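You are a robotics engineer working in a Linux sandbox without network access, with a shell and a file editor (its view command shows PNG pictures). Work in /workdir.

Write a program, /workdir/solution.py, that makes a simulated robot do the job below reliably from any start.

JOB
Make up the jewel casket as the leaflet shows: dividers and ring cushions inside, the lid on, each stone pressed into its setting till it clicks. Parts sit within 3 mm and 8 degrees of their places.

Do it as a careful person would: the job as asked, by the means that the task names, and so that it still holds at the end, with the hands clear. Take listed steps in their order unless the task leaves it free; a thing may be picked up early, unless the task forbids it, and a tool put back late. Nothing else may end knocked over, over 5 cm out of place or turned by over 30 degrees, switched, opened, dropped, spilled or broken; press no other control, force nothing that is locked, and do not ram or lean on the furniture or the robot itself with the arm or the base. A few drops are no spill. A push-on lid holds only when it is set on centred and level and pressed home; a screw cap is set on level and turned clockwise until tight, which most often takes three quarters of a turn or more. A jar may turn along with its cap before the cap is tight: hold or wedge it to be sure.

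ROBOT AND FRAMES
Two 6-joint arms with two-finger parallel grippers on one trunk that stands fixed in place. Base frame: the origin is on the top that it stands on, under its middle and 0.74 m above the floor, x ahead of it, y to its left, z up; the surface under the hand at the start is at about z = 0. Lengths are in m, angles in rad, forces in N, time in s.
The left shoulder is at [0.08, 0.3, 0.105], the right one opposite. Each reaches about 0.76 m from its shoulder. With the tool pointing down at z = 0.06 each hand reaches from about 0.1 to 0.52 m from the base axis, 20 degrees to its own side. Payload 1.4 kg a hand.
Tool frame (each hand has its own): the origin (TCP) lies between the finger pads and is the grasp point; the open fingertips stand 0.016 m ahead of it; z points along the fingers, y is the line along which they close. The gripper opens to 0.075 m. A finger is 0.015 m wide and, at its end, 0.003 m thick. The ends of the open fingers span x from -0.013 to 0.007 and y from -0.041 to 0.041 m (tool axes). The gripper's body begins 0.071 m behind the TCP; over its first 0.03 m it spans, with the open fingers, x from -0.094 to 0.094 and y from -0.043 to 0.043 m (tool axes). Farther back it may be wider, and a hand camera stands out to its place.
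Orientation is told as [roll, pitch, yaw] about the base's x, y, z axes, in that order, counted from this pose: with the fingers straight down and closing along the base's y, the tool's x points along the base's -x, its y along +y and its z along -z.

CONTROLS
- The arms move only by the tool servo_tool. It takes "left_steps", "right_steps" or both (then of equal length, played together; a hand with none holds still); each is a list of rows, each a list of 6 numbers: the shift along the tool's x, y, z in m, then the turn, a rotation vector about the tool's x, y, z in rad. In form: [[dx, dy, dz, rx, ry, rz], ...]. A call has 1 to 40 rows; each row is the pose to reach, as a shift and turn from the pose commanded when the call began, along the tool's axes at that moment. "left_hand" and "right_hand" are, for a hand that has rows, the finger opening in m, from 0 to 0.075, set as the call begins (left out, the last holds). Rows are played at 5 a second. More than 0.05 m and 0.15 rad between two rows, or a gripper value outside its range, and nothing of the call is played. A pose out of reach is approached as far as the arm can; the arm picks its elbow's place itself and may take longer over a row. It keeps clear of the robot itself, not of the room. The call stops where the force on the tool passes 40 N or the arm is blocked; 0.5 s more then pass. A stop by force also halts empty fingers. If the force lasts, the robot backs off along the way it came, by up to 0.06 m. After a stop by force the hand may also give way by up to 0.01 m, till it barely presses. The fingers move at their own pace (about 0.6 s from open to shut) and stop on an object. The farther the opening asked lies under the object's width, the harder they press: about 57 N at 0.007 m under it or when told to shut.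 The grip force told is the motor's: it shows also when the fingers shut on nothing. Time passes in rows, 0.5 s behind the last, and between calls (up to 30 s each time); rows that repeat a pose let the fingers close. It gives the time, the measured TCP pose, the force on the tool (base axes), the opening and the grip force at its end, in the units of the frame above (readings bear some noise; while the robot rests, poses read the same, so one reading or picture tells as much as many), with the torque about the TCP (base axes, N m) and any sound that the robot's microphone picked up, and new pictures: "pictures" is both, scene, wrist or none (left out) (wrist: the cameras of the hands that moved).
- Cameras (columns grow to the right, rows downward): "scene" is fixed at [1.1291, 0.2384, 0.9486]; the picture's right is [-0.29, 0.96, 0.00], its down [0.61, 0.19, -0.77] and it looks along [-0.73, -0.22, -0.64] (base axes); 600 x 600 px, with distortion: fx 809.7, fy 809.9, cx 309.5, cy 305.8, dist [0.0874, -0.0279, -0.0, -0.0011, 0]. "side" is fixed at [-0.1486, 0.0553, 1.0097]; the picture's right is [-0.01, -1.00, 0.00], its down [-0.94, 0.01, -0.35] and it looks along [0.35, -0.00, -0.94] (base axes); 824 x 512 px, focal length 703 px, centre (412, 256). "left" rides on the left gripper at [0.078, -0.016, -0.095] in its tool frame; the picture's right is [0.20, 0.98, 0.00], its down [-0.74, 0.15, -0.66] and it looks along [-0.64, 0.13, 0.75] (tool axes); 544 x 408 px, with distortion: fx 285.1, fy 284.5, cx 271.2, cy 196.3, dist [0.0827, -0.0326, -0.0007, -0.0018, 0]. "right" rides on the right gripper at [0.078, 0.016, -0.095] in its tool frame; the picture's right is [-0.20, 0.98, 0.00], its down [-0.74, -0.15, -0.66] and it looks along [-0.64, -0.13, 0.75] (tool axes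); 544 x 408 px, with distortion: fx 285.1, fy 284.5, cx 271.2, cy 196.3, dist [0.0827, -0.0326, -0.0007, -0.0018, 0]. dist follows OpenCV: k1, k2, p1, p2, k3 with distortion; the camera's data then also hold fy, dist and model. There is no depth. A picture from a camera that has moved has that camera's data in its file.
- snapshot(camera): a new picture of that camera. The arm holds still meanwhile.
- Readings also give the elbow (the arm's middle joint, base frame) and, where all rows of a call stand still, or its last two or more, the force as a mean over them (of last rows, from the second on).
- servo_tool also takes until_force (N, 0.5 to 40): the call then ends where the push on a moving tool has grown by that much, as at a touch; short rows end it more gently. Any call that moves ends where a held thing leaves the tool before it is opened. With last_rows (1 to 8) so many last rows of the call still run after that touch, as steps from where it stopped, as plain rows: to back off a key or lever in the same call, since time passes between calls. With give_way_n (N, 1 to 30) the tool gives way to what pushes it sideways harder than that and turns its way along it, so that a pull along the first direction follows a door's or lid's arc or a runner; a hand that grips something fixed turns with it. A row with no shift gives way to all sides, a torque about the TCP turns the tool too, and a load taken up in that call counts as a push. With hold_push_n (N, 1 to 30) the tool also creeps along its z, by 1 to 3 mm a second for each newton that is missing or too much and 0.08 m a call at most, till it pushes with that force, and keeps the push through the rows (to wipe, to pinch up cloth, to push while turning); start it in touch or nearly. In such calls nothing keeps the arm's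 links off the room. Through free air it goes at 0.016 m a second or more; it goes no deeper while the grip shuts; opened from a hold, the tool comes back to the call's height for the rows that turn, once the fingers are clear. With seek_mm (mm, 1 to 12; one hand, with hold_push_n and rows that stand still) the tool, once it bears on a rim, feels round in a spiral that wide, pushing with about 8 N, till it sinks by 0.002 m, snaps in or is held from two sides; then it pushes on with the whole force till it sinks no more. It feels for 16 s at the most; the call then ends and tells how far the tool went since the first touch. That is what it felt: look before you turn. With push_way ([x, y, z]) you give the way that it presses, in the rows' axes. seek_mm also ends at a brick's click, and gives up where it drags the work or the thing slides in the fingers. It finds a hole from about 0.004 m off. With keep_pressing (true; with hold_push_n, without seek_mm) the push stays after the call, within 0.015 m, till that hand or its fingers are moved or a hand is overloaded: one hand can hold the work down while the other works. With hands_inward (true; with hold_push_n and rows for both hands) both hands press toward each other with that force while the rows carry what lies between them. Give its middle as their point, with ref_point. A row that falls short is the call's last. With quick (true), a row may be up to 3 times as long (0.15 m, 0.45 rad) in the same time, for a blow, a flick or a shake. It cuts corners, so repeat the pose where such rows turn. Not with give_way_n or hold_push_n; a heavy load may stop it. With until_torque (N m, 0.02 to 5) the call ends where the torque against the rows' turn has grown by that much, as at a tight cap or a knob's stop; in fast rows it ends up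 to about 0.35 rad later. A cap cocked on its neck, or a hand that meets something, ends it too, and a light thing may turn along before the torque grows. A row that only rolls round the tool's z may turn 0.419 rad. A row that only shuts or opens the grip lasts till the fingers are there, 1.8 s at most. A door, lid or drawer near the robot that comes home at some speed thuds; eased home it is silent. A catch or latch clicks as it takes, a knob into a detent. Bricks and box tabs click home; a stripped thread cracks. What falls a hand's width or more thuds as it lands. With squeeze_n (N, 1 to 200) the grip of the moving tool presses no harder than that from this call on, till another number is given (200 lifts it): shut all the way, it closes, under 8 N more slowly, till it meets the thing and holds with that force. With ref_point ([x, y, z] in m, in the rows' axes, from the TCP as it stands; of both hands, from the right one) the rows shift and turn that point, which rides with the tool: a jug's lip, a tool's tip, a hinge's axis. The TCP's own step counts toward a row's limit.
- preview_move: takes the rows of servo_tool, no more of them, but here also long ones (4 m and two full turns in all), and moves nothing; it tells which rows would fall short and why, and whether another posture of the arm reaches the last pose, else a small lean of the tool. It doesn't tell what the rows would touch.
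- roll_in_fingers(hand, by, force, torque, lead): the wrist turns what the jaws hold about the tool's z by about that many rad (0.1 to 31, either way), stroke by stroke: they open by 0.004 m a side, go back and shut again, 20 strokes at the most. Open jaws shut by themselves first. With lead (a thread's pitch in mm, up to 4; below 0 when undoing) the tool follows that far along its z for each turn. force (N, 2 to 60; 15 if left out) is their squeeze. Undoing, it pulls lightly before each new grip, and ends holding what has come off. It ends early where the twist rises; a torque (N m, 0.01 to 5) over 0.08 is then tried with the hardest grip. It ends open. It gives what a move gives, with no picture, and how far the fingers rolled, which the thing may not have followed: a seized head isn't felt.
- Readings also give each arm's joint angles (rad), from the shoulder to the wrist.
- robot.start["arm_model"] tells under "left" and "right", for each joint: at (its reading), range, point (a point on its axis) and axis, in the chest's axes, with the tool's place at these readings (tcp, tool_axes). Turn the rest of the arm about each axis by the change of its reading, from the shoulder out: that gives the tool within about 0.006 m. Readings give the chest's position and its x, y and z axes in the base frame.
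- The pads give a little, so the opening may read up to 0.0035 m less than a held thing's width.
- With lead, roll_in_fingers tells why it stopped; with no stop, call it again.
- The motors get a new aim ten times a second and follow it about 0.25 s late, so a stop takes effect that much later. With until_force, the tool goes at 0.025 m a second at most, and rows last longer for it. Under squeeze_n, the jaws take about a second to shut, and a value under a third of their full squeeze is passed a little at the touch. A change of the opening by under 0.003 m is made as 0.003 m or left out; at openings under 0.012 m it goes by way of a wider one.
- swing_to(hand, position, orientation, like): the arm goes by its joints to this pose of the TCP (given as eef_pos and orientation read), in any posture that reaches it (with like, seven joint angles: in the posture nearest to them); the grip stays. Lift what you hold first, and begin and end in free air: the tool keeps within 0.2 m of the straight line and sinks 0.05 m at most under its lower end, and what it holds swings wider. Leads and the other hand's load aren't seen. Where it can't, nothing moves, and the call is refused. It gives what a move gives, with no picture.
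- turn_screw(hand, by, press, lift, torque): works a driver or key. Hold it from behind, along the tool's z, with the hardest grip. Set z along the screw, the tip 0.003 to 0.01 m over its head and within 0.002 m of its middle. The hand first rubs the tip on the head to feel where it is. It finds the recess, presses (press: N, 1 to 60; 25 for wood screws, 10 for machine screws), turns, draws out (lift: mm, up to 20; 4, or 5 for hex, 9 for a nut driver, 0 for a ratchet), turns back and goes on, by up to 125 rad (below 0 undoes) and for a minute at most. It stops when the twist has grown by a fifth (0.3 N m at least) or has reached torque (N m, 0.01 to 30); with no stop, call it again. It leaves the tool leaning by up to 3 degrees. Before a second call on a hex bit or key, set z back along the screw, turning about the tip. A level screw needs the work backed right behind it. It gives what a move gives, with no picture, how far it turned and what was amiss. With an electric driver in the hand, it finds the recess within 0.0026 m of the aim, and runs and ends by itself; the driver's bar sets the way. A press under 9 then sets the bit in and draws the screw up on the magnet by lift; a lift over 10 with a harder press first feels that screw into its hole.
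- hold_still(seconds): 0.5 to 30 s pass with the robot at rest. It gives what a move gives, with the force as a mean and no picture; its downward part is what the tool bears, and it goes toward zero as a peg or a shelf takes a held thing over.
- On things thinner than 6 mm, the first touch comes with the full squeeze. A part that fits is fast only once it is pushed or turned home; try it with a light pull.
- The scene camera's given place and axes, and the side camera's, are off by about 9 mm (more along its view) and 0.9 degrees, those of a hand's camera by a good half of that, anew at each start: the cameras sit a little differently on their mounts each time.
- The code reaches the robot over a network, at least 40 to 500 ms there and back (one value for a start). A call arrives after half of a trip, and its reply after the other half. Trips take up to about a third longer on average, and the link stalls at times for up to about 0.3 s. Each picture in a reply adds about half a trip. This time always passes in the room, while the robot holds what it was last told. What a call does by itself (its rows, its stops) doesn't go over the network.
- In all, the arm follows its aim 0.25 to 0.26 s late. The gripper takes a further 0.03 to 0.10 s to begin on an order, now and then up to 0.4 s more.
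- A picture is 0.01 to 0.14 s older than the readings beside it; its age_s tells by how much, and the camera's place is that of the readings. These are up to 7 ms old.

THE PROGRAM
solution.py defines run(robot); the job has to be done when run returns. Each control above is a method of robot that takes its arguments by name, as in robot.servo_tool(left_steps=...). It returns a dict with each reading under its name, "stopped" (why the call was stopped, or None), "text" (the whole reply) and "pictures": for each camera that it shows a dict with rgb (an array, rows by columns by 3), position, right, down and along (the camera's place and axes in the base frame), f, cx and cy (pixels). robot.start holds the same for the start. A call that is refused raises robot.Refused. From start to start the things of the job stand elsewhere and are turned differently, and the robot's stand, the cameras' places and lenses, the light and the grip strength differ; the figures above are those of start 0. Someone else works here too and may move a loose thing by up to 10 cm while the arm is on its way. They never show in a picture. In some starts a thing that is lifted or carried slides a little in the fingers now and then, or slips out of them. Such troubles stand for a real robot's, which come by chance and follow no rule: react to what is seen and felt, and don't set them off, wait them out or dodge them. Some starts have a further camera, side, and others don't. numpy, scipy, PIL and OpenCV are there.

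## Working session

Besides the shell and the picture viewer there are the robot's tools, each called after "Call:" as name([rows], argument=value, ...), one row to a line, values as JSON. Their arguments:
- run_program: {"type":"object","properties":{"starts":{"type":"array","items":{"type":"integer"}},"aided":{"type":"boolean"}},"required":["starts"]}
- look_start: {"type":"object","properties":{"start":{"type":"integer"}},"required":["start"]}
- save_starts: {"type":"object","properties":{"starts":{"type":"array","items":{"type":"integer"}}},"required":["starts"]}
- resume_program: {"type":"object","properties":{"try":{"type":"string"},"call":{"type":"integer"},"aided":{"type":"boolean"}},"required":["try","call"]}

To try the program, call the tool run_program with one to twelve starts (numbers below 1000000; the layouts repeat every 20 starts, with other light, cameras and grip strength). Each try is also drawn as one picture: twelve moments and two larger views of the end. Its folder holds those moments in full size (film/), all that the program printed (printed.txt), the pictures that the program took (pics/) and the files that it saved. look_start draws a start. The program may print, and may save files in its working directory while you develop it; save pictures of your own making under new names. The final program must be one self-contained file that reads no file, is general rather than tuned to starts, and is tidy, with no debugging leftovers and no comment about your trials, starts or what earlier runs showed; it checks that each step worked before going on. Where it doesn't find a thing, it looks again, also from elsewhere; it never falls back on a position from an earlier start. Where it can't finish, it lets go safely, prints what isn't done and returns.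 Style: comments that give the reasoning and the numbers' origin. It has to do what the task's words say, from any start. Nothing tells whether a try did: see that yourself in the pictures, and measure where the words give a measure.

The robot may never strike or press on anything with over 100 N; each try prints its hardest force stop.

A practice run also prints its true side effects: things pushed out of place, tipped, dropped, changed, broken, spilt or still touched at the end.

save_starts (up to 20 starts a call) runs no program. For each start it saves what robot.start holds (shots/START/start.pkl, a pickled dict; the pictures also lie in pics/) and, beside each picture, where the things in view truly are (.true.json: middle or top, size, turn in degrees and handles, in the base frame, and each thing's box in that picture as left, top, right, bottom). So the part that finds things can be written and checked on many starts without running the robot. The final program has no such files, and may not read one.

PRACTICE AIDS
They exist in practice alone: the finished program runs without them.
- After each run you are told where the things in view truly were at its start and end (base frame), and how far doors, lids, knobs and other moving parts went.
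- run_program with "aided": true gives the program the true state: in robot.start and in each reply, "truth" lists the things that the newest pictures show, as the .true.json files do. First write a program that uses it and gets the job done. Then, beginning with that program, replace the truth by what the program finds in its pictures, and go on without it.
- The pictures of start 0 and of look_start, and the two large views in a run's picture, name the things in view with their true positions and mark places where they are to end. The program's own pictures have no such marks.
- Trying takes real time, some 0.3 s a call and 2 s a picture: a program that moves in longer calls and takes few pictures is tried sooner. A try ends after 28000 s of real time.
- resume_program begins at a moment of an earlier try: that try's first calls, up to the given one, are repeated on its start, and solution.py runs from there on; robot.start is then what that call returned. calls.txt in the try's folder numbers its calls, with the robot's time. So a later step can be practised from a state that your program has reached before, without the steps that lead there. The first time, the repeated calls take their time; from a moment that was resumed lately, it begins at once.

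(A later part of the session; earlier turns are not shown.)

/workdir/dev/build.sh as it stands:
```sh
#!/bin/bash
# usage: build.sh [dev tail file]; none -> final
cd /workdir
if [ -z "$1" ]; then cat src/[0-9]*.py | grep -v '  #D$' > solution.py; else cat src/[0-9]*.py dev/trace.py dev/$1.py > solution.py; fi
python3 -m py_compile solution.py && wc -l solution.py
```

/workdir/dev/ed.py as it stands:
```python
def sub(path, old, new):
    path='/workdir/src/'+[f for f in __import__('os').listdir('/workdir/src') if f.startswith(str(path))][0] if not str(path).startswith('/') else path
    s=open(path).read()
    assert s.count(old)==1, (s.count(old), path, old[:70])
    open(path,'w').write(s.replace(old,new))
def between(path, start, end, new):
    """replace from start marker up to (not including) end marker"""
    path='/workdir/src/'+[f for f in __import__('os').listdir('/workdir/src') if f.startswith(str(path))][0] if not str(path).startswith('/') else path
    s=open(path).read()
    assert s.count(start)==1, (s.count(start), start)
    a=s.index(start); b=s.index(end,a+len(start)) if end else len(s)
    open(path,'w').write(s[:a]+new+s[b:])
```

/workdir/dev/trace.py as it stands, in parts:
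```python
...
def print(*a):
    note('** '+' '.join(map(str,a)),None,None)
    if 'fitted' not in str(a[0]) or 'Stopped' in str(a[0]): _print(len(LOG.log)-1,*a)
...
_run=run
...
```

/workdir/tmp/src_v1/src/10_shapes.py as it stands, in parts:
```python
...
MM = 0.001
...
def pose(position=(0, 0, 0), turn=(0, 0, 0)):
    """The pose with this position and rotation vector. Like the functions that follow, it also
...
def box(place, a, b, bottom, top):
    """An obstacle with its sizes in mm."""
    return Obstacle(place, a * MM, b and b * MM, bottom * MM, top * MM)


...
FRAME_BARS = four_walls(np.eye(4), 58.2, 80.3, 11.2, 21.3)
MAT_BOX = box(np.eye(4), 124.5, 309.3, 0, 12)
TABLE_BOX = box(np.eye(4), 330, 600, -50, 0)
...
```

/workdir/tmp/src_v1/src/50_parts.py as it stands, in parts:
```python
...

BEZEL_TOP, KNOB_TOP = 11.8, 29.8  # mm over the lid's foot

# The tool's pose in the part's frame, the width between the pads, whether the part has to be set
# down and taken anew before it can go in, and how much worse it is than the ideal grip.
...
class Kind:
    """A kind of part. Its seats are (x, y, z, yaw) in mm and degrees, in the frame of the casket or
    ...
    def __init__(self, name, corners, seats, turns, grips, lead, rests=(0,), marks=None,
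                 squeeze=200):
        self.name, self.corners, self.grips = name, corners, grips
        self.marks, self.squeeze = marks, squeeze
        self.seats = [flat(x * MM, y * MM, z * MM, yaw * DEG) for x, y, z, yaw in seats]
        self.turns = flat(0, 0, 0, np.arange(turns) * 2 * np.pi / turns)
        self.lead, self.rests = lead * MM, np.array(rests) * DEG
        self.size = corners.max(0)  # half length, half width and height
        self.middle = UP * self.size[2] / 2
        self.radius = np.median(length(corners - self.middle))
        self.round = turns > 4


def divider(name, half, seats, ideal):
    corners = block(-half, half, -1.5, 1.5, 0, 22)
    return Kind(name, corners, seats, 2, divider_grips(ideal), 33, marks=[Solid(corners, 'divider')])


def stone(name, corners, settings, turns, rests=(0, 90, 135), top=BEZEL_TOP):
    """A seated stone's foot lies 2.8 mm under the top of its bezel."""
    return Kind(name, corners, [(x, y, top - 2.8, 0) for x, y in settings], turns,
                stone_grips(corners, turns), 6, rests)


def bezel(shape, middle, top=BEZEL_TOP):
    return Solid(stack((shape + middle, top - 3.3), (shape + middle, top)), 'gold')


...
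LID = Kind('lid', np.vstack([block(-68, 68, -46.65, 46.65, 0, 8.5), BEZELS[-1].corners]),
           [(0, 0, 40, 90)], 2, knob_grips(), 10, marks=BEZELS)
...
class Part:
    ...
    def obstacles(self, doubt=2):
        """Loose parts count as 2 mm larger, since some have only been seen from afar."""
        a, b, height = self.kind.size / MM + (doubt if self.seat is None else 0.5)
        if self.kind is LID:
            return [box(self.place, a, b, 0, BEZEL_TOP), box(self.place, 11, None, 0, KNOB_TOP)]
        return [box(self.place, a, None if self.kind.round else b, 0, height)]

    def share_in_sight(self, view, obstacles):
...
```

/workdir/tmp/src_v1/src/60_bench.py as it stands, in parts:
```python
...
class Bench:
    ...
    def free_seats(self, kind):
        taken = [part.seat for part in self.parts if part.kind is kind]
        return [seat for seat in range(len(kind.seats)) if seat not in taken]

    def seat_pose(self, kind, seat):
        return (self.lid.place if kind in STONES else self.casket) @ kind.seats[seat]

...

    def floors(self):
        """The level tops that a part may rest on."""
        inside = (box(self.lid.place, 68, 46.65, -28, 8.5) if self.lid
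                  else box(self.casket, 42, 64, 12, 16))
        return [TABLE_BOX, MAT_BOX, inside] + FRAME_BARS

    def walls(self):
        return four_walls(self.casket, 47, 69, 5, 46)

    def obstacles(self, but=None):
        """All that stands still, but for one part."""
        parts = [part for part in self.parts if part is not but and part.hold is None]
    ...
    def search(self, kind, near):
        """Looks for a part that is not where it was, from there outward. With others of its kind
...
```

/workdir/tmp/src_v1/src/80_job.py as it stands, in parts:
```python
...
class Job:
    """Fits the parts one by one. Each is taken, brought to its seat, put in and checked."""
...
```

```bash
cd /workdir; cat src/25_blobs.py; cat src/70_planner.py
```

```text
# ---------------------------------------------------------------- stones and cushions in pictures

# For each colour: its typical redness and blueness once the picture is balanced on the mat, the
# mix of the two that sets it off best from both mat and table, and a loose test that also takes in
# the sides that mirror the table or are pale with sheen.
COLOURS = {
    'turquoise': ((-0.8, 0.0), (-1, 0), lambda red, blue: (red < -0.25) & (blue < 0.25)),
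    'lapis': ((-0.25, 0.75), (-1, 3), lambda red, blue: blue > 0.08 + np.maximum(-red, 0) / 2),
    'amethyst': ((0.38, 0.6), (2, 3), lambda red, blue: (blue > 0.08) & (red > 0)),
    'carnelian': ((0.76, -0.62), (5, -4), lambda red, blue: (red > 0.6) & (blue < -0.2)),
    'cushion': ((0.7, 0.05), (1, 1),
                lambda red, blue: (red + blue > 0.17) & (red > 0.12) & (np.abs(blue + 0.06) < 0.32)),
}


def chroma(rgb):
    return np.stack([redness(rgb), blueness(rgb)], -1)


def colour_cue(mix):
    return lambda c: chroma(c) @ unit(np.array(mix)), 0.08, lambda inner, outer: True


CUES.update({name: colour_cue(mix) for name, (_, mix, _) in COLOURS.items()})


class Blob:
    """A patch of one colour, kept as the planes through the eye that touch it all round.
    The convex thing behind the patch touches each of these planes too."""

    WAYS = oval(1, 1, 36)

    def __init__(self, view, colour, pixels, vivid):
        self.view, self.eye = view, view.eye
        self.vivid = vivid  # whether its colour leaves no doubt; glare can bleach it
        self.fill = len(pixels) / (cv2.contourArea(cv2.convexHull(pixels.astype(np.int32))) + 1)
        # The outermost pixels in each direction are moved onto the exact edge.
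        lead = pixels @ self.WAYS.T
        weight = np.exp(2 * (lead - lead.max(0)))
        rim = weight.T @ pixels / weight.sum(0)[:, None]
        rim += self.WAYS * (lead.max(0) - (rim * self.WAYS).sum(1))[:, None]
        offset, found = find_edges(view, colour, rim, self.WAYS, 2.5)
        rim += self.WAYS * np.where(found, offset, 0)[:, None]
        rays = view.rays(rim)
        self.ray = unit(rays.mean(0))
        self.radius = length(rays - self.ray).mean()  # as an angle
        normals = unit(np.cross(rays, view.rays(rim + self.WAYS[:, ::-1] * (1, -1))))
        normals *= np.sign(((rays - self.ray) * normals).sum(1, keepdims=True))
        clear = found & view.shows(rim[:, None] + oval(1.5, 1.5, 4), 2).all(1)
        self.rays, self.normals = rays[clear], normals[clear]

    def before(self, obstacles, middle):
        """The blob without the planes where its patch ends at something that stands before it."""
        points = self.eye + self.rays * length(middle - self.eye)
        clear = np.ones(len(points), bool)
        for obstacle in obstacles:
            if obstacle.top > middle[2]:
                clear &= ~obstacle.hides(points, self.eye, 1.5 * MM)
        other = copy.copy(self)
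        other.rays, other.normals = self.rays[clear], self.normals[clear]
        return other

    def at_height(self, height):
        return self.eye + self.ray * (height - self.eye[2]) / self.ray[2]

    def miss(self, point):
        """How far the patch's middle lies beside a point."""
        return length(np.cross(point - self.eye, self.ray))

    @property
    def whole(self):
        return len(self.normals) / len(self.WAYS)


def find_blobs(view, colour):
    if colour in view.blobs:
        return view.blobs[colour]
    typical, _, test = COLOURS[colour]
    tints = chroma(cv2.GaussianBlur(view.rgb, (0, 0), 0.7))
    mask = (test(tints[..., 0], tints[..., 1]) & (view.blocked == 0)).astype(np.uint8)
    square = np.ones((3, 3), np.uint8)
    mask = cv2.morphologyEx(mask, cv2.MORPH_OPEN, square)
    count, labels = cv2.connectedComponents(cv2.dilate(mask, square))  # bridges the cushion's slit
    labels *= mask
    blobs = view.blobs[colour] = []
    for label in np.flatnonzero(np.bincount(labels.ravel(), minlength=count)[1:] >= 30) + 1:
        pixels = np.argwhere(labels == label)
        vivid = length(np.median(tints[tuple(pixels.T)], axis=0) - typical) < 0.38
        blobs.append(Blob(view, colour, pixels[:, ::-1].astype(float), vivid))
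    return blobs


def crossing(blobs, near):
    """The point that best lies behind the middles of all blobs; along a single one, near decides."""
    across = np.array([np.eye(3) - np.outer(blob.ray, blob.ray) for blob in blobs])
    pull = sum(part @ (blob.eye - near) for part, blob in zip(across, blobs))
    return near + np.linalg.solve(across.sum(0) + 0.01 * np.eye(3), pull)


def fit_blobs(corners, blobs, guesses, covariance, floors=None):
    """Moves a convex shape from each guess until it touches the planes of some blobs.

    Each guess also counts as a measurement, with the covariance of a shift of the shape's middle
    and of a turn about it, both along the bench's axes.
    Each patch may be swollen or shrunk by blur, and each view but the last, which is the one that
    the arm steers by, shifted by about 0.7 mm. Given the heights of some floors, the shape's
    lowest corner is drawn to the nearest one.
    Gives the poses and their costs (robust sums of squared errors, in standard deviations).
    """
    normals = np.vstack([blob.normals for blob in blobs])
    eyes = np.vstack([np.tile(blob.eye, (len(blob.normals), 1)) for blob in blobs])
    owner = np.repeat(np.eye(len(blobs)), [len(blob.normals) for blob in blobs], axis=0)
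    pixel = np.linalg.norm(guesses[0][:3, 3] - eyes, axis=1) / 285
    nuisance = np.hstack([owner[:, :-1] * column[:, None] * 0.7 * MM for column in normals.T]
                         + [owner * pixel[:, None] / 3])
    # Glossy rims mirror what is behind them, so patches come out small: by half a pixel on top,
    # and by more, and less evenly, on the underside.
    under = np.clip(0.3 - 2 * normals[:, 2], 0, 1)
    noise = (0.5 + 0.7 * under) * pixel
    heights = (normals * eyes).sum(1) + (0.5 + 0.6 * under) * pixel
    if floors is not None:  # one more plane, which no view's errors affect
        normals, noise, heights = np.vstack([normals, -UP]), np.r_[noise, 0.4 * MM], np.r_[heights, 0]
        nuisance = np.vstack([nuisance, np.zeros(nuisance.shape[1])])
    prior = np.eye(6 + nuisance.shape[1])
    prior[:6, :6] = np.linalg.inv(covariance)
    guesses = np.array(guesses)
    state, middle = np.zeros((len(guesses), len(prior))), corners.mean(0)
    for width in (8, 6, 4, 3, 2, 2, 2, 2, 2):
        places = pose(turn=state[:, 3:6]) @ guesses
        middles = apply(guesses, middle) + state[:, :3]
        places[:, :3, 3] += middles - apply(places, middle)
        arms = (corners - middle) @ places[:, :3, :3].swapaxes(1, 2)
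        lead = normals @ arms.swapaxes(1, 2)
        # A softened maximum, so that the touching point glides along faces and does not jump.
        touch = np.exp((lead - lead.max(2, keepdims=True)) / (0.15 * MM))
        touch = touch @ arms / touch.sum(2, keepdims=True)
        error = lead.max(2) + middles @ normals.T - heights + state[:, 6:] @ nuisance.T
        if floors is not None:
            gaps = error[:, -1:] + floors
            error[:, -1] = np.take_along_axis(gaps, np.abs(gaps).argmin(1)[:, None], 1)[:, 0]
        slope = np.concatenate([np.broadcast_to(normals, touch.shape), np.cross(touch, normals),
                                np.broadcast_to(nuisance, (len(state), *nuisance.shape))], 2)
        ratio = (error / noise / width) ** 2
        costs = width ** 2 * np.log1p(ratio).sum(1) + ((state @ prior) * state).sum(1)
        pull = (slope / (noise ** 2 * (1 + ratio))[..., None]).transpose(0, 2, 1)
        state -= np.linalg.solve(pull @ slope + prior,
                                 pull @ error[..., None] + (state @ prior)[..., None])[..., 0]
    return places, costs


# ---------------------------------------------------------------- choosing grips and places

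MOST_LEAN = 43 * DEG  # beyond it, the gripper's body reaches as low as the fingertips
SPARES = np.array([16, 7.5, 4.2]) * MM  # how much wider than a part the fingers open, by the room
RELEASE = 6 * MM  # how much wider they open to let go
HOVER = 30 * MM  # the height over a part or a seat from which the hand takes its aim

Pick = collections.namedtuple('Pick', 'score arm tool width gap direct lean')
Put = collections.namedtuple('Put', 'tool seat turn')


def lean_in(hold):
    """The angle between the fingers and the upright of the part that they hold."""
    return np.arccos(np.clip(-hold[..., 2, 2], -1, 1))


def release_height(kind, hold):
    """How high over its seat a part is let go. The fingers find no room beside a cushion, so
    they stay 2 mm over the dividers, and it falls the rest of the way."""
    tips = apply(inverse(hold), [(7 * MM, 0, FINGERTIP), (-5 * MM, 0, FINGERTIP)])[..., 2].min(-1)
    return (LONG_DIVIDER.size[2] + 2 * MM - tips) * (kind is CUSHION)


class Planner:
    """Chooses the arm, the grip and the place. A part that one grip cannot bring home, because it
    lies on its side or out of one arm's reach, is set down on the mat on its way."""

    def __init__(self, bench):
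        self.bench = bench

    @staticmethod
    def rate(arm, tools, gap, lead, obstacles):
        """Rates tool poses up to 1, by the room that the joints and the hand have left, and as
        -inf where they have too little, there or a lead higher up. Below 0 are the last resorts:
        a pose may seem to lack room toward the robot, which is only estimated, and a finger that
        grazes something by a millimetre mostly slides past it."""
        scores = np.full(len(tools), -np.inf)
        index = np.flatnonzero(tools[:, 2, 2] < -np.cos(MOST_LEAN))
        if len(index):
            margins, room = np.minimum(*(arm.reach(raised(tools[index], up), gap)[1:] for up in (0, lead)))
            usable = (margins > LIMIT_MARGIN) & (room > -8 * MM)
            index, margins, room = index[usable], margins[usable], room[usable]
        if len(index):
            hand = arm.hand(gap)
            tips = apply(tools[index], (0, 0, FINGERTIP))[:, 2].min()
            # Heights are known best, so the fingertips may come closer to what lies below them.
            below = clearance(tools[index], hand, [o for o in obstacles if o.top < tips], 2 * MM)
            beside = clearance(tools[index], hand, [o for o in obstacles if o.top >= tips], 8 * MM)
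            quality = np.min([margins / 0.15, np.minimum(below / (2 * MM) + 0.2, 1),
                              np.interp(beside / MM, (-1, 0.8, 8), (-5, 0.1, 1), -np.inf),
                              np.interp(room / MM, (-8, 8, 28), (-1, 0.45, 1))], 0)
            scores[index] = np.where(below > 0.8 * MM, quality, -np.inf)
        return scores

    def _rate_puts(self, arm, part, holds, widths):
        """Tool poses and their scores for each hold, free seat and turn of the part."""
        kind, bench = part.kind, self.bench
        seats = bench.free_seats(kind)
        goals = np.array([bench.seat_pose(kind, seat) for seat in seats])[:, None] @ kind.turns
        holds = holds[:, None, None]
        tools = raised(goals @ inverse(holds), release_height(kind, holds))
        scores = self.rate(arm, tools.reshape(-1, 4, 4), max(widths) + RELEASE, kind.lead,
                           bench.obstacles(part)).reshape(tools.shape[:3])
        scores[scores < -1] = -np.inf
        # The lid's pinch is weak against twisting, and the others' against a push from aside.
        scores[lean_in(holds[:, 0, 0]) > 25 * DEG] = -np.inf
        # Stretched out, the arm moves in jerks of some millimetres.
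        scores -= 4 * np.maximum(length((tools[..., :3, 3] - arm.foot)[..., :2]) - 0.38, 0)
        return tools, scores, seats

    def put(self, arm, part):
        """The best way to a seat with the part held as it is, or None."""
        if abs(part.hold[1, 2]) > np.sin(6 * DEG):
            return None
        tools, scores, seats = self._rate_puts(arm, part, part.hold[None], [arm.gap + MM])
        seat, turn = np.unravel_index(scores.argmax(), scores.shape[1:])
        if not np.isfinite(scores.max()):
            return None
        return Put(tools[0, seat, turn], seats[seat], part.kind.turns[turn])

    def prospects(self, part):
        """For each arm and grip, the score of the best way to a seat."""
        grips = part.kind.grips
        fine = [k for k, grip_ in enumerate(grips) if not grip_.rough and lean_in(grip_.pose) < 25 * DEG]
        holds = inverse(np.array([grips[k].pose for k in fine]))
        prospects = {arm: np.full(len(grips), -np.inf) for arm in self.bench.arms}
        for arm in self.bench.arms:
            scores = self._rate_puts(arm, part, holds, [grips[k].width for k in fine])[1]
            prospects[arm][fine] = scores.max((1, 2))
        return prospects

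    def pick(self, part, prospects, place=None, shunned=()):
        """The best way to take a part where it lies or would lie, or None. Ways like the shunned
        picks, which have failed, come last."""
        kind, obstacles = part.kind, self.bench.obstacles(part)
        place = part.place if place is None else place
        poses, widths, _, faults = (np.array(column) for column in zip(*kind.grips))
        picks = []
        for arm, spare, width in itertools.product(self.bench.arms, SPARES, set(widths)):
            if length(place[:3, 3] - arm.foot) > 0.62:
                continue
            own = np.tile(np.flatnonzero(widths == width), len(kind.turns))
            tools = place @ np.repeat(kind.turns, (widths == width).sum(), 0) @ poses[own]
            scores = self.rate(arm, tools, width + spare, 12 * MM, obstacles)
            direct = np.isfinite(prospects[arm][own])
            scores = np.where(direct, np.minimum(scores, prospects[arm][own]) + 3, scores)
            scores -= faults[own] + 0.3 * (spare < SPARES).sum()
            scores -= 0.12 * np.minimum(angle_between(arm.tool, tools), 1)  # saves turning about
            for failed in shunned:
                scores -= 2 * (failed.arm is arm) * (angle_between(failed.tool, tools) < 20 * DEG)
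            picks += [Pick(scores[k], arm, tools[k], width, width + spare, direct[k], lean_in(poses[own[k]]))
                      for k in np.argsort(-scores)[:25] if np.isfinite(scores[k])]
        return self._best_allowed(picks)

    @staticmethod
    def _best_allowed(picks):
        """The best pick, once those that the robot would cut short are marked down, or None."""
        best = None
        for pick in sorted(picks, key=lambda pick: -pick.score)[:60]:
            if best and best.score >= pick.score:
                break
            score = pick.score + np.interp(pick.arm.room_at(pick.tool, pick.gap) / MM, (-3, 3), (-8, 0), -np.inf)
            if score > (best.score if best else -np.inf):
                best = pick._replace(score=score)
        return best

    def _free_spots(self, part, arms):
        """Places on the mat with room for a part, those that both arms reach easily first."""
        spots = np.array(list(itertools.product(np.arange(-0.1, 0.101, 0.02),
                                                np.arange(-0.28, 0.281, 0.02), [MAT_TOP + 5 * MM])))
        reach = length(part.kind.size[:2])
        room = np.min([obstacle.distance(spots) for obstacle in self.bench.obstacles(part)
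                       if obstacle.top > MAT_TOP + MM], 0) - reach
        inside = (MAT_HALF - np.abs(spots[:, :2])).min(1) - reach
        strain = np.max([np.abs(length(spots - arm.foot) - 0.28) for arm in arms], 0)
        order = np.argsort(strain - 2 * np.minimum(room, 0.04))
        return [spots[k] * (1, 1, 0) for k in order if room[k] > 8 * MM and inside[k] > 0]

    def stop(self, arm, part):
        """The tool pose at which to set the held part down so that its next grip is a better one.

        Let go with up to 32 degrees of tilt, a stone or cushion falls on its foot (it tips over at
        about 45). If the hand cannot lean far enough for that, the part is laid on its side.
        """
        kind, prospects = part.kind, self.prospects(part)
        finishers = [other for other in self.bench.arms if np.isfinite(prospects[other]).any()]
        pitches = np.arange(-42, 43, 3) * DEG
        tilts = tilt_of(np.array([tool_pose((0, 0, 0), 0, pitch) for pitch in pitches]) @ part.hold)
        costs = np.where(tilts < (32 if len(kind.rests) > 1 else 6) * DEG, tilts,
                         1 + np.abs(tilts - 90 * DEG) if len(kind.rests) > 1 else np.inf)
        turned = np.array([[tool_pose((0, 0, 0), yaw, pitch) for pitch in pitches]
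                           for yaw in np.arange(0, 360, 20) * DEG]).reshape(-1, 4, 4)
        costs, held = np.tile(costs, len(turned) // len(pitches)), turned @ part.hold
        shifts = -apply(held, kind.middle)
        shifts[:, 2] = MAT_TOP - apply(held, kind.corners)[..., 2].min(1)
        helper = arm if arm in finishers or not finishers else finishers[0]
        options, obstacles = [], self.bench.obstacles(part)
        for spot in self._free_spots(part, [arm, helper])[:40:2]:
            tools = pose(spot + shifts) @ turned
            scores = self.rate(arm, tools, arm.gap + RELEASE + MM, 8 * MM, obstacles) / 6 - costs
            for k in np.argsort(-scores)[:12:3]:
                if not np.isfinite(scores[k]):
                    break
                lying = tools[k] @ part.hold
                upright = costs[k] < 1
                rest = flat(*spot[:2], MAT_TOP, yaw_of(lying)) if upright else lying
                pick = self.pick(part, prospects, rest)
                if pick:
                    good = pick.direct if upright else pick.lean < 66 * DEG
                    options.append((scores[k] + good + 0.2 * min(pick.score - 3 * pick.direct, 0.5), tools[k]))
                    if good and upright and pick.score > 3.3 and scores[k] + costs.min() > -0.25:
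                        return tools[k]
            if len(options) >= 24:
                break
        return max(options, key=lambda option: option[0])[1] if options else None

    def touch(self, arm, part, gap):
        """The tool pose that sets the fingertips on the middle of a seated part's top. On a divider
        they stand beside the crossing, and crosswise, since they would slide off its edge."""
        top, along = apply(part.place, UP * part.kind.size[2]), part.place[:3, 0] * (part.kind in DIVIDERS)
        tools = np.array([tool_pose(top + along * side * MM, yaw, pitch) for side in (-11, 11)
                          for yaw in np.arange(0, 360, 15) * DEG for pitch in np.arange(-24, 25, 6) * DEG])
        tools = pose(tools[:, :3, 3] - apply(tools, (MM, 0, FINGERTIP))) @ tools
        tools = raised(tools, top[2] - apply(tools, arm.hand(gap))[..., 2].min(1))
        others = [thing for thing in self.bench.obstacles(part) if thing.top > top[2] + 4 * MM]
        scores = (self.rate(arm, tools, gap, 12 * MM, others) - 3 * lean_in(tools)
                  + 2 * np.minimum(np.abs(tools[:, :3, 1] @ along), 0.75)
                  - angle_between(arm.tool, tools) / 4 - 5 * length(tools[:, :3, 3] - arm.tool[:3, 3]))
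        if not np.isfinite(scores.max()):
            raise Trouble('the fingers cannot get at its top')
        return tools[scores.argmax()]

    def side_view(self, arm, part, eyes, elevation=33 * DEG):
        """A tool pose from which the camera sees a part close, from low down, and from another side
        than the given eyes do. Outlines from two sides tell how the part lies."""
        obstacles, others = self.bench.obstacles(), self.bench.obstacles(part)
        tools = np.array([pose(part.middle, UP * yaw) @ tool_pose((-back, 0, height), 0, pitch)
                          for yaw in np.arange(0, 360, 20) * DEG for back in (0, 0.03)
                          for height in (0.04, 0.06, 0.085)
                          for pitch in np.array([-34, -20, 0, 20]) * DEG])
        scores = self.rate(arm, tools, WIDE_OPEN, 0, obstacles)
        scores[clearance(tools, arm.hand(), obstacles) < 0.012] = -np.inf
        view = arm.blank_view()
        for k in np.flatnonzero(np.isfinite(scores)):
            view.camera = tools[k] @ arm.mount
            sight = view.eye - part.middle
            apart = min([length(unit(sight) - unit(eye - part.middle)) for eye in eyes] + [0.85])
            scores[k] = (scores[k] / 2 + apart - abs(np.arcsin(unit(sight)[2]) - elevation)
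                         - 3 * length(sight) + 2 * part.share_in_sight(view, others))
        if not np.isfinite(scores.max()):
            raise Trouble(f'no camera gets near the {part.kind.name}')
        return tools[scores.argmax()]
```

```bash
cd /workdir; cat > dev/slid2.py <<'E'
import sys,glob,re,numpy as np,collections
np.set_printoptions(suppress=True,linewidth=200,precision=1,floatmode='fixed')
n=collections.Counter()
for pat in sys.argv[1:]:
  for f in sorted(glob.glob(f'/workdir/runs/{pat}*/trace.txt')):
    seq=[]
    def flush():
        if len(seq)>=2:
            n[kind]+=1
            E=np.array([s[2] for s in seq]); S=np.array([s[1][:3] for s in seq])
            big=np.nanmax(np.linalg.norm(E,axis=1))>2.2
            if big or (kind!='cushion' and np.abs(S).max()>2.2):
                print(f.split('/')[3][1:],kind,'TRUE' if big else 'seen')
                for s in seq: print('      ',s[0],'slid',s[1],'est-true',s[2],s[3])
        seq.clear()
    for l in open(f):
        if l[5:].startswith('  closed'): flush()
        if l[5:].startswith('take'): flush(); kind=l.split('kind=')[1].split(' at')[0]
        if l[5:].startswith('  hold'):
            g=lambda k:np.array([float(x) for x in re.search(k+r'\[(.*?)\]',l).group(1).split()])
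            if 'slid=None' in l or 'true[' not in l: continue
            seq.append((l.split()[0],g('slid='),g('est')-g('true'),l.split()[-1]))
    flush()
print(n)
E
python3 dev/slid2.py 022 023 024 025 026 027 028 029 03 | cut -c1-150 | head -120
```

```text
22_start54 carnelian seen
       711 slid [ 1.2  0.0  2.5 -0.1 14.5  0.3] est-true [0.3 0.3 0.2] gap=12.5
       717 slid [-0.8 -0.1  0.2 -0.0  3.4  0.7] est-true [ 0.4  0.1 -0.1] gap=12.5
       720 slid [-0.9 -0.1  0.2  0.2  2.2  0.2] est-true [0.0 0.2 0.9] gap=12.5
22_start55 cushion TRUE
       367 slid [-1.6 -0.1  1.9  0.9  3.1  0.3] est-true [-0.2 -1.3  0.0] gap=33.8
       373 slid [ 2.5  0.2  0.1  2.3  8.4 -4.0] est-true [0.5 0.2 2.0] gap=33.8
       376 slid [ 2.8  0.2 -0.5  2.4 10.0 -3.6] est-true [0.5 0.0 2.8] gap=33.8
22_start56 cushion TRUE
       705 slid [-1.5 -0.1  2.5 -3.5 -0.6 -1.8] est-true [-0.4  0.0 -0.1] gap=34.3
       712 slid [-0.8 -0.4  2.4 -2.3 10.4 -2.8] est-true [ 0.2 -0.3  3.2] gap=34.2
       715 slid [ 1.1 -0.1  0.7  2.5  7.9  5.5] est-true [-0.4  0.3  2.4] gap=34.2
22_start59 carnelian seen
       1019 slid [ 5.1  0.4  2.0 -0.8 10.6 -0.5] est-true [ 0.3 -0.7  0.1] gap=12.3
       1026 slid [-1.0  0.2  0.7 -0.5  5.8  0.3] est-true [ 0.3  0.8 -1.0] gap=12.3
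       1029 slid [-1.7  0.2 -0.1 -0.4  3.8  0.4] est-true [-0.1  0.6 -0.5] gap=12.3
23_start125 cushion TRUE
       296 slid [-2.6 -0.2  3.0 -2.5  1.2  0.3] est-true [-0.7  0.6  0.1] gap=33.6
       303 slid [-0.5 -0.0  0.6  4.2  2.7  7.6] est-true [ 1.7 -0.5  1.5] gap=33.6
       306 slid [-1.0 -0.2  1.2  1.9  3.6  2.1] est-true [0.7 0.0 1.3] gap=33.6
23_start41 short divider seen
       138 slid [-1.1  0.0 -1.9 -0.2 -0.2  0.0] est-true [ 0.0 -0.1 -2.0] gap=2.2
       144 slid [-0.7  0.3 -2.5 -0.4  0.2  0.0] est-true [-0.2 -0.1 -1.4] gap=2.4
       147 slid [-0.7  0.3 -2.4 -0.4  0.4  0.0] est-true [-0.3 -0.1 -1.5] gap=2.4
23_start42 amethyst seen
       1046 slid [-0.1 -0.1  0.5  0.0 -2.7 -0.0] est-true [-0.4  0.6 -0.3] gap=14.3
       1052 slid [ 2.7 -0.5 -2.2  1.8  3.2 -0.1] est-true [ 1.1 -0.5  0.4] gap=14.4
       1055 slid [ 0.7  0.1  0.1 -0.4 -0.7  0.0] est-true [ 0.6 -0.7  0.3] gap=14.4
23_start44 lapis TRUE
       1001 slid [-1.2 -0.0  0.3 -0.1 -0.3  0.2] est-true [0.9 0.9 0.3] gap=12.9
       1008 slid [-1.7 -0.1  0.7  0.3 -0.8 -0.1] est-true [-0.4 -1.8  1.2] gap=12.9
23_start48 amethyst seen
       961 slid [ 0.5 -0.0 -0.0 -0.0 -0.3 -0.0] est-true [-0.5  1.1  0.1] gap=14.3
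       967 slid [ 2.4 -0.4 -2.3  0.8  2.3 -0.0] est-true [0.4 0.6 0.0] gap=14.3
       970 slid [ 1.1 -0.2 -1.0  0.2 -0.8  0.0] est-true [-0.5  0.2  0.8] gap=14.3
24_start125 cushion TRUE
       321 slid [-2.1 -0.2  3.0 -2.2 -0.6 -1.6] est-true [ 0.0 -0.5 -0.1] gap=33.6
       328 slid [-0.1  0.3 -0.2  5.3  4.7  5.1] est-true [ 0.5 -0.3  0.3] gap=33.6
       331 slid [-0.4 -0.5  1.3 -0.6  2.4  2.6] est-true [ 1.7 -0.6  1.6] gap=33.6
24_start125 lid TRUE
       442 slid [-0.1 -0.1  0.3  0.2 -0.5  0.2] est-true [ 0.1  0.0 -0.2] gap=19.5
       448 slid [-0.2  0.2  5.5  0.1 -1.9 -2.6] est-true [0.1 0.6 5.2] gap=19.5
       451 slid [-0.1 -0.0  0.2  0.0 -0.2  0.0] est-true [ 0.0  0.4 -0.1] gap=19.5
24_start49 turquoise TRUE
       509 slid [ 0.2 -0.0  0.3  0.1 -1.9 -0.0] est-true [0.6 1.5 2.3] gap=12.3
       516 slid [ 0.2  0.0  0.4 -0.2 -1.2  0.0] est-true [0.2 1.0 1.3] gap=12.3
       519 slid [ 0.7 -0.1  0.1 -0.0 -1.0  0.0] est-true [-0.3  0.7  1.9] gap=12.3
24_start49 carnelian seen
       715 slid [ 1.6 -0.2  2.5  0.1 13.9  1.1] est-true [1.1 0.2 0.2] gap=12.5
       721 slid [-0.1 -0.2  0.5  0.5  3.9 -0.2] est-true [0.2 1.9 0.3] gap=12.5
       724 slid [-0.6 -0.2  0.7  0.4  5.5  0.0] est-true [-0.2  1.8 -0.3] gap=12.5
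24_start50 cushion TRUE
       334 slid [-2.0  0.3  1.4  8.0 -3.2  0.5] est-true [-1.9 -0.2 -1.5] gap=35.5
       340 slid [-2.5 -0.0  1.7  0.4  2.7 -1.6] est-true [-1.4 -0.7 -0.8] gap=35.5
24_start50 cushion TRUE
       383 slid [-1.9 -0.0  2.7 -0.4  2.2 -1.6] est-true [-0.9  0.0  0.4] gap=33.9
       389 slid [ 2.5  0.6  2.9 -1.9  4.4 -1.6] est-true [ 0.3 -0.1  4.0] gap=33.8
       392 slid [  7.7   0.2   0.9  -3.3 -11.9  -0.2] est-true [-0.6  0.2  4.0] gap=33.8
24_start50 turquoise seen
       582 slid [ 0.5 -0.2 -0.6  0.4  0.0  0.0] est-true [0.1 0.6 0.1] gap=12.5
       588 slid [ 1.1  0.0  1.5  0.0 -3.8  0.0] est-true [-0.2  0.2 -0.3] gap=12.5
       591 slid [ 1.6  0.1  2.4  0.1 -6.4  0.0] est-true [-0.6  0.4 -0.5] gap=12.5
24_start50 turquoise seen
       800 slid [ 0.5 -0.1 -0.1 -0.0 -1.0  0.0] est-true [ 0.0 -0.2  0.2] gap=12.5
       806 slid [ 0.6  0.2  2.4 -0.1 -5.0 -0.0] est-true [-0.1 -0.2  0.9] gap=12.5
       809 slid [ 1.3  0.1  2.1 -0.2 -7.5 -0.0] est-true [0.3 0.6 0.0] gap=12.5
24_start51 cushion TRUE
       333 slid [-4.1 -0.1  1.4 -1.1 -1.2 -1.5] est-true [-0.9 -1.7 -2.7] gap=33.3
       339 slid [-5.3  0.1  1.1  1.7  3.5 -3.5] est-true [-1.4  0.2 -2.6] gap=33.3
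       342 slid [-2.9  0.3 -0.1  1.8  2.7  4.3] est-true [-1.6 -0.2 -1.9] gap=33.3
24_start52 cushion TRUE
       314 slid [-1.8 -0.2  2.6 -3.0 -1.2 -0.3] est-true [ 0.3 -0.5 -0.1] gap=34.0
       320 slid [ 3.6  0.3 -0.2 -0.4  2.6 -0.8] est-true [-0.5 -0.5  3.9] gap=33.8
       323 slid [  3.5   0.1  -1.0  -3.8 -12.8   3.5] est-true [ 0.1 -0.4  4.0] gap=33.8
24_start52 turquoise seen
       629 slid [ 0.6 -0.1  0.3  0.1 -1.1  0.0] est-true [0.3 0.4 0.1] gap=12.2
       635 slid [  3.6  -0.1   2.6  -0.2 -13.8  -0.1] est-true [0.2 0.6 0.2] gap=12.2
       638 slid [  4.2  -0.1   2.5  -0.1 -10.9  -0.0] est-true [0.2 0.1 0.2] gap=12.2
24_start61 cushion TRUE
       365 slid [-2.6 -0.1  2.9 -2.0 -1.1 -3.1] est-true [-0.5  0.1  0.1] gap=33.4
       371 slid [-3.0 -0.3  2.3 -0.4  2.4 -1.8] est-true [-1.2  0.0  0.0] gap=33.4
       374 slid [-0.9 -0.2  0.6  4.7 -0.1  5.6] est-true [-2.1  0.3  0.9] gap=33.4
24_start61 turquoise seen
       488 slid [ 0.7 -0.2  2.1 -0.0 -2.1  0.0] est-true [0.1 0.2 0.7] gap=12.2
       491 slid [ 0.8 -0.2  2.3  0.2 -3.1  0.0] est-true [0.9 0.2 0.4] gap=12.2
24_start61 turquoise TRUE
       527 slid [ 1.4 -0.2 -0.3  0.3 -0.3  0.0] est-true [-0.7  1.4  0.8] gap=12.5
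       534 slid [ 0.9 -0.1  0.1 -0.1 -1.5 -0.0] est-true [ 0.8 -2.0 -0.5] gap=12.2
       537 slid [ 0.5  0.1  0.6 -0.5 -1.4 -0.0] est-true [ 0.1 -1.5 -0.2] gap=12.2
24_start61 lapis seen
       857 slid [-5.4 -0.1 -1.9  0.4  4.0 -0.1] est-true [ 0.5 -0.3  0.1] gap=12.9
       863 slid [-0.4  0.1  0.2 -0.3 -1.3 -0.2] est-true [ 0.2 -0.3 -0.1] gap=12.9
       866 slid [-0.4  0.0  0.3  0.1 -1.9 -0.0] est-true [ 0.5 -0.6 -0.4] gap=12.9
24_start62 carnelian seen
       868 slid [-2.3 -0.3  2.1 -0.7  1.7 -0.1] est-true [-0.3 -0.5 -0.2] gap=20.4
       874 slid [ 0.3 -0.0  0.0  0.6  0.6 -0.6] est-true [-0.1 -0.1  1.2] gap=20.4
32_start25 turquoise TRUE
       105 slid [ 0.1 -0.1  0.4  0.2 -3.1  0.1] est-true [-0.3  1.3  2.3] gap=12.5
       112 slid [ 0.6  0.1  0.6 -0.1  5.2 -0.0] est-true [-0.7  0.1  1.5] gap=12.5
33_start85 turquoise TRUE
       114 slid [-0.3  0.1  0.6 -0.1 -1.4 -0.1] est-true [-0.1  0.7  2.2] gap=12.4
       121 slid [ 0.5  0.1  0.1 -0.4  4.4 -0.1] est-true [ 0.0 -0.6  1.5] gap=12.4
34_start125 cushion TRUE
       291 slid [-2.2 -0.2  3.0 -4.7 -0.2 -1.0] est-true [-0.9 -0.8  0.1] gap=33.6
       298 slid [-0.2 -0.1  0.4  4.9  1.0  6.6] est-true [ 1.3 -0.8  1.4] gap=33.6
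       301 slid [-0.8 -0.4  1.4  0.9  1.2  1.0] est-true [ 1.6 -0.4  2.2] gap=33.6
34_start125 lapis seen
       900 slid [-3.9  0.3  1.7 -0.8 -2.6  0.0] est-true [-0.2  0.6  0.2] gap=12.6
       906 slid [-0.8  0.0  0.6  0.5  1.1  0.0] est-true [ 0.6 -1.2  0.9] gap=12.6
       909 slid [-0.3 -0.1  0.1  0.3  1.2  0.1] est-true [ 0.6 -0.6  0.3] gap=12.6
34_start25 cushion TRUE
       317 slid [-2.5 -0.2  3.7 -4.2 -1.1 -0.2] est-true [ 0.1  0.2 -0.1] gap=33.6
       324 slid [-1.1  0.1  1.4  1.8  0.3  3.0] est-true [1.7 0.3 1.1] gap=33.6
       327 slid [-0.5 -0.8  2.3  0.1 -8.0  0.3] est-true [ 1.4 -0.2  2.1] gap=33.6
34_start25 amethyst seen
       1073 slid [-0.1 -0.1  0.4  0.3 -1.8  0.0] est-true [ 0.2 -0.9  0.6] gap=14.4
       1080 slid [ 2.5 -0.4 -1.5  1.4  2.8 -0.1] est-true [0.4 0.2 0.5] gap=14.4
       1083 slid [ 1.2  0.0 -0.1  0.1  0.5  0.0] est-true [ 1.0 -0.5  0.1] gap=14.4
34_start40 turquoise TRUE
       491 slid [ 1.4  0.1  0.4 -0.1 -0.3  0.0] est-true [ 1.6 -0.1  0.4] gap=12.5
```

```bash
cd /workdir; cat dev/trace.py; grep -n "def box" -A32 src/10_shapes.py; cat dev/x6.py
```

```text
import pickle, traceback, time
np.set_printoptions(suppress=True,linewidth=250,precision=1,floatmode='fixed')
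class Logged:
    def __init__(s,r): s.r=r; s.start=r.start; s.Refused=r.Refused; s.log=[('start',{},r.start,'')]; s.tag=''; s.truth=r.start.get('truth'); s.origin=None
    def __getattr__(s,n):
        def f(**k):
            o=getattr(s.r,n)(**k); s.log.append((n,k,o,s.tag))
            if o.get('pictures') and 'truth' in o: s.truth=o['truth']
            if o.get('stopped') or o.get('heard'): note('!!',None,None,stopped=o.get('stopped'),heard=o.get('heard'))
            return o
        return f
def note(tag,arm,target,**k):
    s='%4d %s'%(len(LOG.log)-1,tag)
    if arm is not None:
        t=arm.tool; s+=' %s d%s r%s'%(arm.side[0],(t[:3,3]-target[:3,3])*1e3,to_twist(t@inverse(target))[3:]/DEG)
        if tag.startswith('      '): s+=' F%s'%np.array(arm.reply[arm.side+'_ft_force'])
        else: s+=' at%s'%np.round(t[:3,3]*1e3).astype(int)
    p=k.pop('part',None)
    if p is not None:
        s+=' est%s y%.0f t%.0f'%(p.middle*1e3,yaw_of(p.place)/DEG,tilt_of(p.place)/DEG)
        T=[t for t in LOG.truth or [] if p.kind.name in t['name']]
        if T and LOG.origin is not None:
            t=min(T,key=lambda t:length(t['centre']-LOG.origin-p.middle)); s+=' true%s y%.0f t%.0f'%(np.round((t['centre']-LOG.origin)*1e3).astype(int),t['yaw'],t['tilt'])
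    TRACE.write(s+''.join(' %s=%s'%i for i in k.items())+'\n'); TRACE.flush()
_print=print
def print(*a):
    note('** '+' '.join(map(str,a)),None,None)
    if 'fitted' not in str(a[0]) or 'Stopped' in str(a[0]): _print(len(LOG.log)-1,*a)
_look=Bench.look
def _logged_look(s,arm):
    v=_look(s,arm); VIEWS[len(LOG.log)-1]=dict(side=arm.side,camera=v.camera,tool=arm.tool,gap=arm.gap,gain=arm.gain,parts=[(p.kind.name,p.place,p.hold,p.seat) for p in s.parts],casket=s.casket); return v
Bench.look=_logged_look
_run=run
def run(robot):
    global LOG,TRACE,VIEWS
    LOG=Logged(robot); t=time.process_time(); TRACE=open('trace.txt','w'); VIEWS={}
    L=[u for u in robot.start.get('truth') or [] if 'long' in u['name']]
    if L: LOG.origin=np.array(L[0]['centre'])+[.085,-.2,-.023]
    try: experiment(LOG)
    except Exception: _print(" | ".join(l.strip() for l in traceback.format_exc().splitlines() if l.startswith("  File") or not l.startswith(" "))[-330:])
    _print('calls',len(LOG.log),'pics',sum(len(l[2].get('pictures') or ()) for l in LOG.log),'cpu %.0f'%(time.process_time()-t))
    import cv2
    for l in LOG.log:
        for h,p in (l[2].get('pictures') or {}).items(): p.pop('rgb',None) if h in('scene','side') else p.update(rgb=cv2.imencode('.png',p['rgb'])[1])
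    pickle.dump((LOG.log,VIEWS,LOG.origin),open('log.pkl','wb'))
234:def box(place, a, b, bottom, top):
235-    """An obstacle with its sizes in mm."""
236-    return Obstacle(place, a * MM, b and b * MM, bottom * MM, top * MM)
237-
238-
239-def four_walls(place, a, b, thickness, top):
240-    """A hollow box that stands on the mat, with its outer half sizes in mm."""
241-    half = thickness / 2
242-    return [box(place @ flat(side * x * MM, side * y * MM), u, v, 12, top)
243-            for side in (-1, 1) for x, y, u, v in ((a - half, 0, half, b), (0, b - half, a, half))]
244-
245-
246-CASKET_BOX = box(np.eye(4), 47, 69, 12, 46)
247-FRAME_BOX = box(np.eye(4), 58.2, 80.3, 12, 21.3)
248-FRAME_BARS = four_walls(np.eye(4), 58.2, 80.3, 11.2, 21.3)
249-MAT_BOX = box(np.eye(4), 124.5, 309.3, 0, 12)
250-TABLE_BOX = box(np.eye(4), 330, 600, -50, 0)
251-
252-
253-def corner_distance(x, y):
254-    """The signed distance from the quarter plane where both x and y are negative."""
255-    return np.hypot(np.maximum(x, 0), np.maximum(y, 0)) + np.minimum(np.maximum(x, y), 0)
256-
257-
258-def clearance(places, points, obstacles, enough=0.03):
259-    """For each pose, how near the points that it carries come to any obstacle."""
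260-    places = np.reshape(places, (-1, 4, 4))
261-    room = np.full(len(places), enough)
262-    # Taken in small clusters, most points are ruled out by the distance of their middle.
263-    cells = np.unique(np.floor(points / 0.045), axis=0, return_inverse=True)[1].ravel()
264-    clusters = [points[cells == cell] for cell in range(cells.max() + 1)]
265-    middles = apply(places, [cluster.mean(0) for cluster in clusters])
266-    radii = np.array([length(cluster - cluster.mean(0)).max() for cluster in clusters])
def experiment(robot):
    job=Job(robot); b=job.bench; b.survey()
    b.lid=Panel(LID,b.casket@LID.seats[0])
    part=min([p for p in b.parts if p.kind in STONES],key=lambda p:length(p.middle-b.arms[0].foot))
    _print('foot',b.arms[0].foot*1e3,part.kind.name,part.middle*1e3)
    kind=part.kind; near=part.middle
    job._next_part=lambda k:(b.search(k,near) if b.missing(k) else 0,min(b.loose(k),key=lambda p:length(p.middle-near)))[1]
    for k in range(8):
        try:
            if k: job.free_hands()
            arm,part,direct=job._take(kind)
            print('taken',direct,round(arm.gap*1e3,1))
            job._set_down(arm,part); print('set down',part.middle*1e3); break
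        except Trouble as t: print(t)
    job.free_hands(); b.look(b.arms[0])
```

```bash
cd /workdir; python3 - <<'E'
import sys; sys.path.insert(0,'dev')
from ed import *
between('60','    def floors(self):','    def walls(self):','''    def floors(self):
        """The level tops that a part may rest on. A stone that misses its setting stays perched
        on the bezel, which is 1.7 mm wider all round."""
        inside = [box(self.casket, 42, 64, 12, 16)]
        if self.lid:
            inside = [box(self.lid.place, 68, 46.65, -28, 8.5)] + [
                box(self.seat_pose(kind, seat), *kind.outline(1.7), -9, SETTING_DEPTH)
                for kind in STONES for seat in self.free_seats(kind)]
        return [TABLE_BOX, MAT_BOX] + inside + FRAME_BARS

''')
sub('50','''BEZEL_TOP, KNOB_TOP = 11.8, 29.8  # mm over the lid's foot
''','''BEZEL_TOP, KNOB_TOP = 11.8, 29.8  # mm over the lid's foot
SETTING_DEPTH = 2.8  # mm from the top of a bezel down to the foot of its stone
''')
sub('50','''    """A seated stone's foot lies 2.8 mm under the top of its bezel."""
    return Kind(name, corners, [(x, y, top - 2.8, 0) for x, y in settings], turns,''','''    return Kind(name, corners, [(x, y, top - SETTING_DEPTH, 0) for x, y in settings], turns,''')
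sub('50','''        self.round = turns > 4

''','''        self.round = turns > 4

    def outline(self, margin):
        """Its half sizes from above with a margin, in mm, as a box takes them."""
        a, b = self.size[:2] / MM + margin
        return a, None if self.round else b

''')
sub('50','''        a, b, height = self.kind.size / MM + (doubt if self.seat is None else 0.5)
        if self.kind is LID:
            return [box(self.place, a, b, 0, BEZEL_TOP), box(self.place, 11, None, 0, KNOB_TOP)]
        return [box(self.place, a, None if self.kind.round else b, 0, height)]
''','''        margin = doubt if self.seat is None else 0.5
        outline = self.kind.outline(margin)
        if self.kind is LID:
            return [box(self.place, *outline, 0, BEZEL_TOP), box(self.place, 11, None, 0, KNOB_TOP)]
        return [box(self.place, *outline, 0, self.kind.size[2] / MM + margin)]
''')
E
cat dev/ed.py; sed -n 200,233p src/10_shapes.py
cat > dev/x8.py <<'E'
# lid and stones only; the first try at each stone comes down some mm off
def experiment(robot):
    global KIT
    KIT=[LID]+STONES
    rng=np.random.default_rng(int(abs(robot.start['right_eef_pos'][0])*1e6))
    put_in=Job._put_in; done=set()
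    def faulty(s,arm,part,put):
        key=(part.kind.name,len(s.bench.free_seats(part.kind)))
        if part.kind in STONES and key not in done:
            done.add(key); d=rng.choice([-1,1])*rng.uniform(1.5,7.5)
            print('inject',part.kind.name,round(d,1)); part.hold=pose((d*MM,0,0))@part.hold
        return put_in(s,arm,part,put)
    Job._put_in=faulty
    _run(robot)
E
bash dev/build.sh x8
```

```text
def sub(path, old, new):
    path='/workdir/src/'+[f for f in __import__('os').listdir('/workdir/src') if f.startswith(str(path))][0] if not str(path).startswith('/') else path
    s=open(path).read()
    assert s.count(old)==1, (s.count(old), path, old[:70])
    open(path,'w').write(s.replace(old,new))
def between(path, start, end, new):
    """replace from start marker up to (not including) end marker"""
    path='/workdir/src/'+[f for f in __import__('os').listdir('/workdir/src') if f.startswith(str(path))][0] if not str(path).startswith('/') else path
    s=open(path).read()
    assert s.count(start)==1, (s.count(start), start)
    a=s.index(start); b=s.index(end,a+len(start)) if end else len(s)
    open(path,'w').write(s[:a]+new+s[b:])
    points = []
    for level in (0, 0.15, 0.3, 0.5, 0.75, 1, 1.2, 1.45, 1.7, 2, 2.5, 3):
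        k = min(int(level), 2)
        ring = rings[k] + (rings[k + 1] - rings[k]) * (level - k)
        points += [ring[:2] + (ring[2:] - ring[:2]) * share for share in np.linspace(0, 1, 5)]
    finger = np.vstack(points) + (0, gap / 2, 0)
    return np.vstack([finger, finger * (1, -1, 1), HAND_BODY])


class Obstacle:
    """An upright prism with half sizes (a, b) between two heights; round if b is None."""

    def __init__(self, place, a, b, bottom, top):
        self.into = inverse(place @ pose((0, 0, (bottom + top) / 2)))
        self.half, self.radius = ((0, 0), a) if b is None else ((a, b), 0)
        self.half_height = (top - bottom) / 2
        self.top = apply(place, (0, 0, top))[2]

    def distance(self, points):
        local = np.abs(apply(self.into, points))
        x, y = local[..., 0] - self.half[0], local[..., 1] - self.half[1]
        aside = corner_distance(x, y) - self.radius
        return corner_distance(aside, local[..., 2] - self.half_height)

    def hides(self, points, eye, margin=-0.2 * MM):
        """Which points lie behind it, taken as a box and grown by the margin."""
        half = np.r_[np.add(self.half, self.radius), self.half_height] + margin
        start = apply(self.into, points)
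        ray = apply(self.into, eye) - start + 1e-12
        low, high = (-half - start) / ray, (half - start) / ray
        enter, leave = np.minimum(low, high).max(-1), np.maximum(low, high).min(-1)
        return (leave > np.maximum(enter, 0)) & (enter < 1)


2612 solution.py
```

Call:
run_program(starts=[212], aided=true)

```text
start 212: the program ran to its end; ended at 2359 s after 1502 calls; force stops 0; side effects: none; picture: runs/037_start212/film.png
truly, at the start (base frame, m): long divider middle [0.23, 0.202, 0.023], turned -90.0 degrees; short divider middle [0.325, 0.137, 0.023], turned 0.0 degrees; short divider middle [0.325, 0.192, 0.023], turned 0.0 degrees; ring cushion middle [0.411, 0.336, 0.016], turned 56.0 degrees; ring cushion middle [0.302, 0.284, 0.022], turned -46.0 degrees; casket lid middle [0.377, -0.173, 0.027], turned -90.0 degrees; round turquoise stone middle [0.144, -0.224, 0.007], turned -4.0 degrees; round turquoise stone middle [0.158, -0.141, 0.007], turned -16.0 degrees; round turquoise stone middle [0.379, -0.285, 0.019], turned -91.0 degrees; round turquoise stone middle [0.309, -0.096, 0.019], turned 104.0 degrees; oval carnelian stone middle [0.16, -0.003, 0.007], turned -66.0 degrees; oval carnelian stone middle [0.39, -0.318, 0.012], turned 93.0 degrees; square lapis stone middle [0.217, -0.336, 0.007], turned -176.0 degrees; square lapis stone middle [0.308, -0.189, 0.019], turned 41.0 degrees; round amethyst stone middle [0.285, -0.334, 0.007], turned 90.0 degrees; casket body middle [0.315, 0.002, 0.029], turned -90.0 degrees
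truly, at the end (base frame, m): long divider middle [0.23, 0.202, 0.023], turned -90.0 degrees; short divider middle [0.325, 0.137, 0.023], turned 0.0 degrees; short divider middle [0.325, 0.192, 0.023], turned 0.0 degrees; ring cushion middle [0.411, 0.337, 0.016], turned 56.0 degrees; ring cushion middle [0.302, 0.284, 0.022], turned -46.0 degrees; casket lid middle [0.314, 0.002, 0.055], turned -90.0 degrees; round turquoise stone middle [0.343, -0.048, 0.056], turned -56.0 degrees; round turquoise stone middle [0.285, 0.052, 0.056], turned -8.0 degrees; round turquoise stone middle [0.285, -0.048, 0.056], turned 29.0 degrees; round turquoise stone middle [0.343, 0.052, 0.056], turned 100.0 degrees; oval carnelian stone middle [0.284, 0.002, 0.056], turned -89.0 degrees; oval carnelian stone middle [0.344, 0.002, 0.056], turned -91.0 degrees; square lapis stone middle [0.314, -0.034, 0.056], turned -180.0 degrees; square lapis stone middle [0.314, 0.038, 0.056], turned 92.0 degrees; round amethyst stone middle [0.314, 0.002, 0.074], turned -3.0 degrees; casket body middle [0.315, 0.002, 0.029], turned -90.0 degrees
106 inject turquoise -2.2
185 turquoise: it has not clicked into its setting
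304 inject turquoise 5.2
379 inject turquoise 3.7
455 turquoise: it has not clicked into its setting
651 inject turquoise -4.3
678 turquoise: it has not clicked into its setting
761 inject carnelian 6.0
790 carnelian: it has not clicked into its setting
843 carnelian: no sure grip was found
972 inject carnelian -4.4
1044 carnelian: it has not clicked into its setting
1148 inject lapis 3.6
1222 lapis: it has not clicked into its setting
1335 inject lapis 6.8
1362 lapis: it has not clicked into its setting
1446 inject amethyst -2.4
calls 1503 pics 191 cpu 356
```

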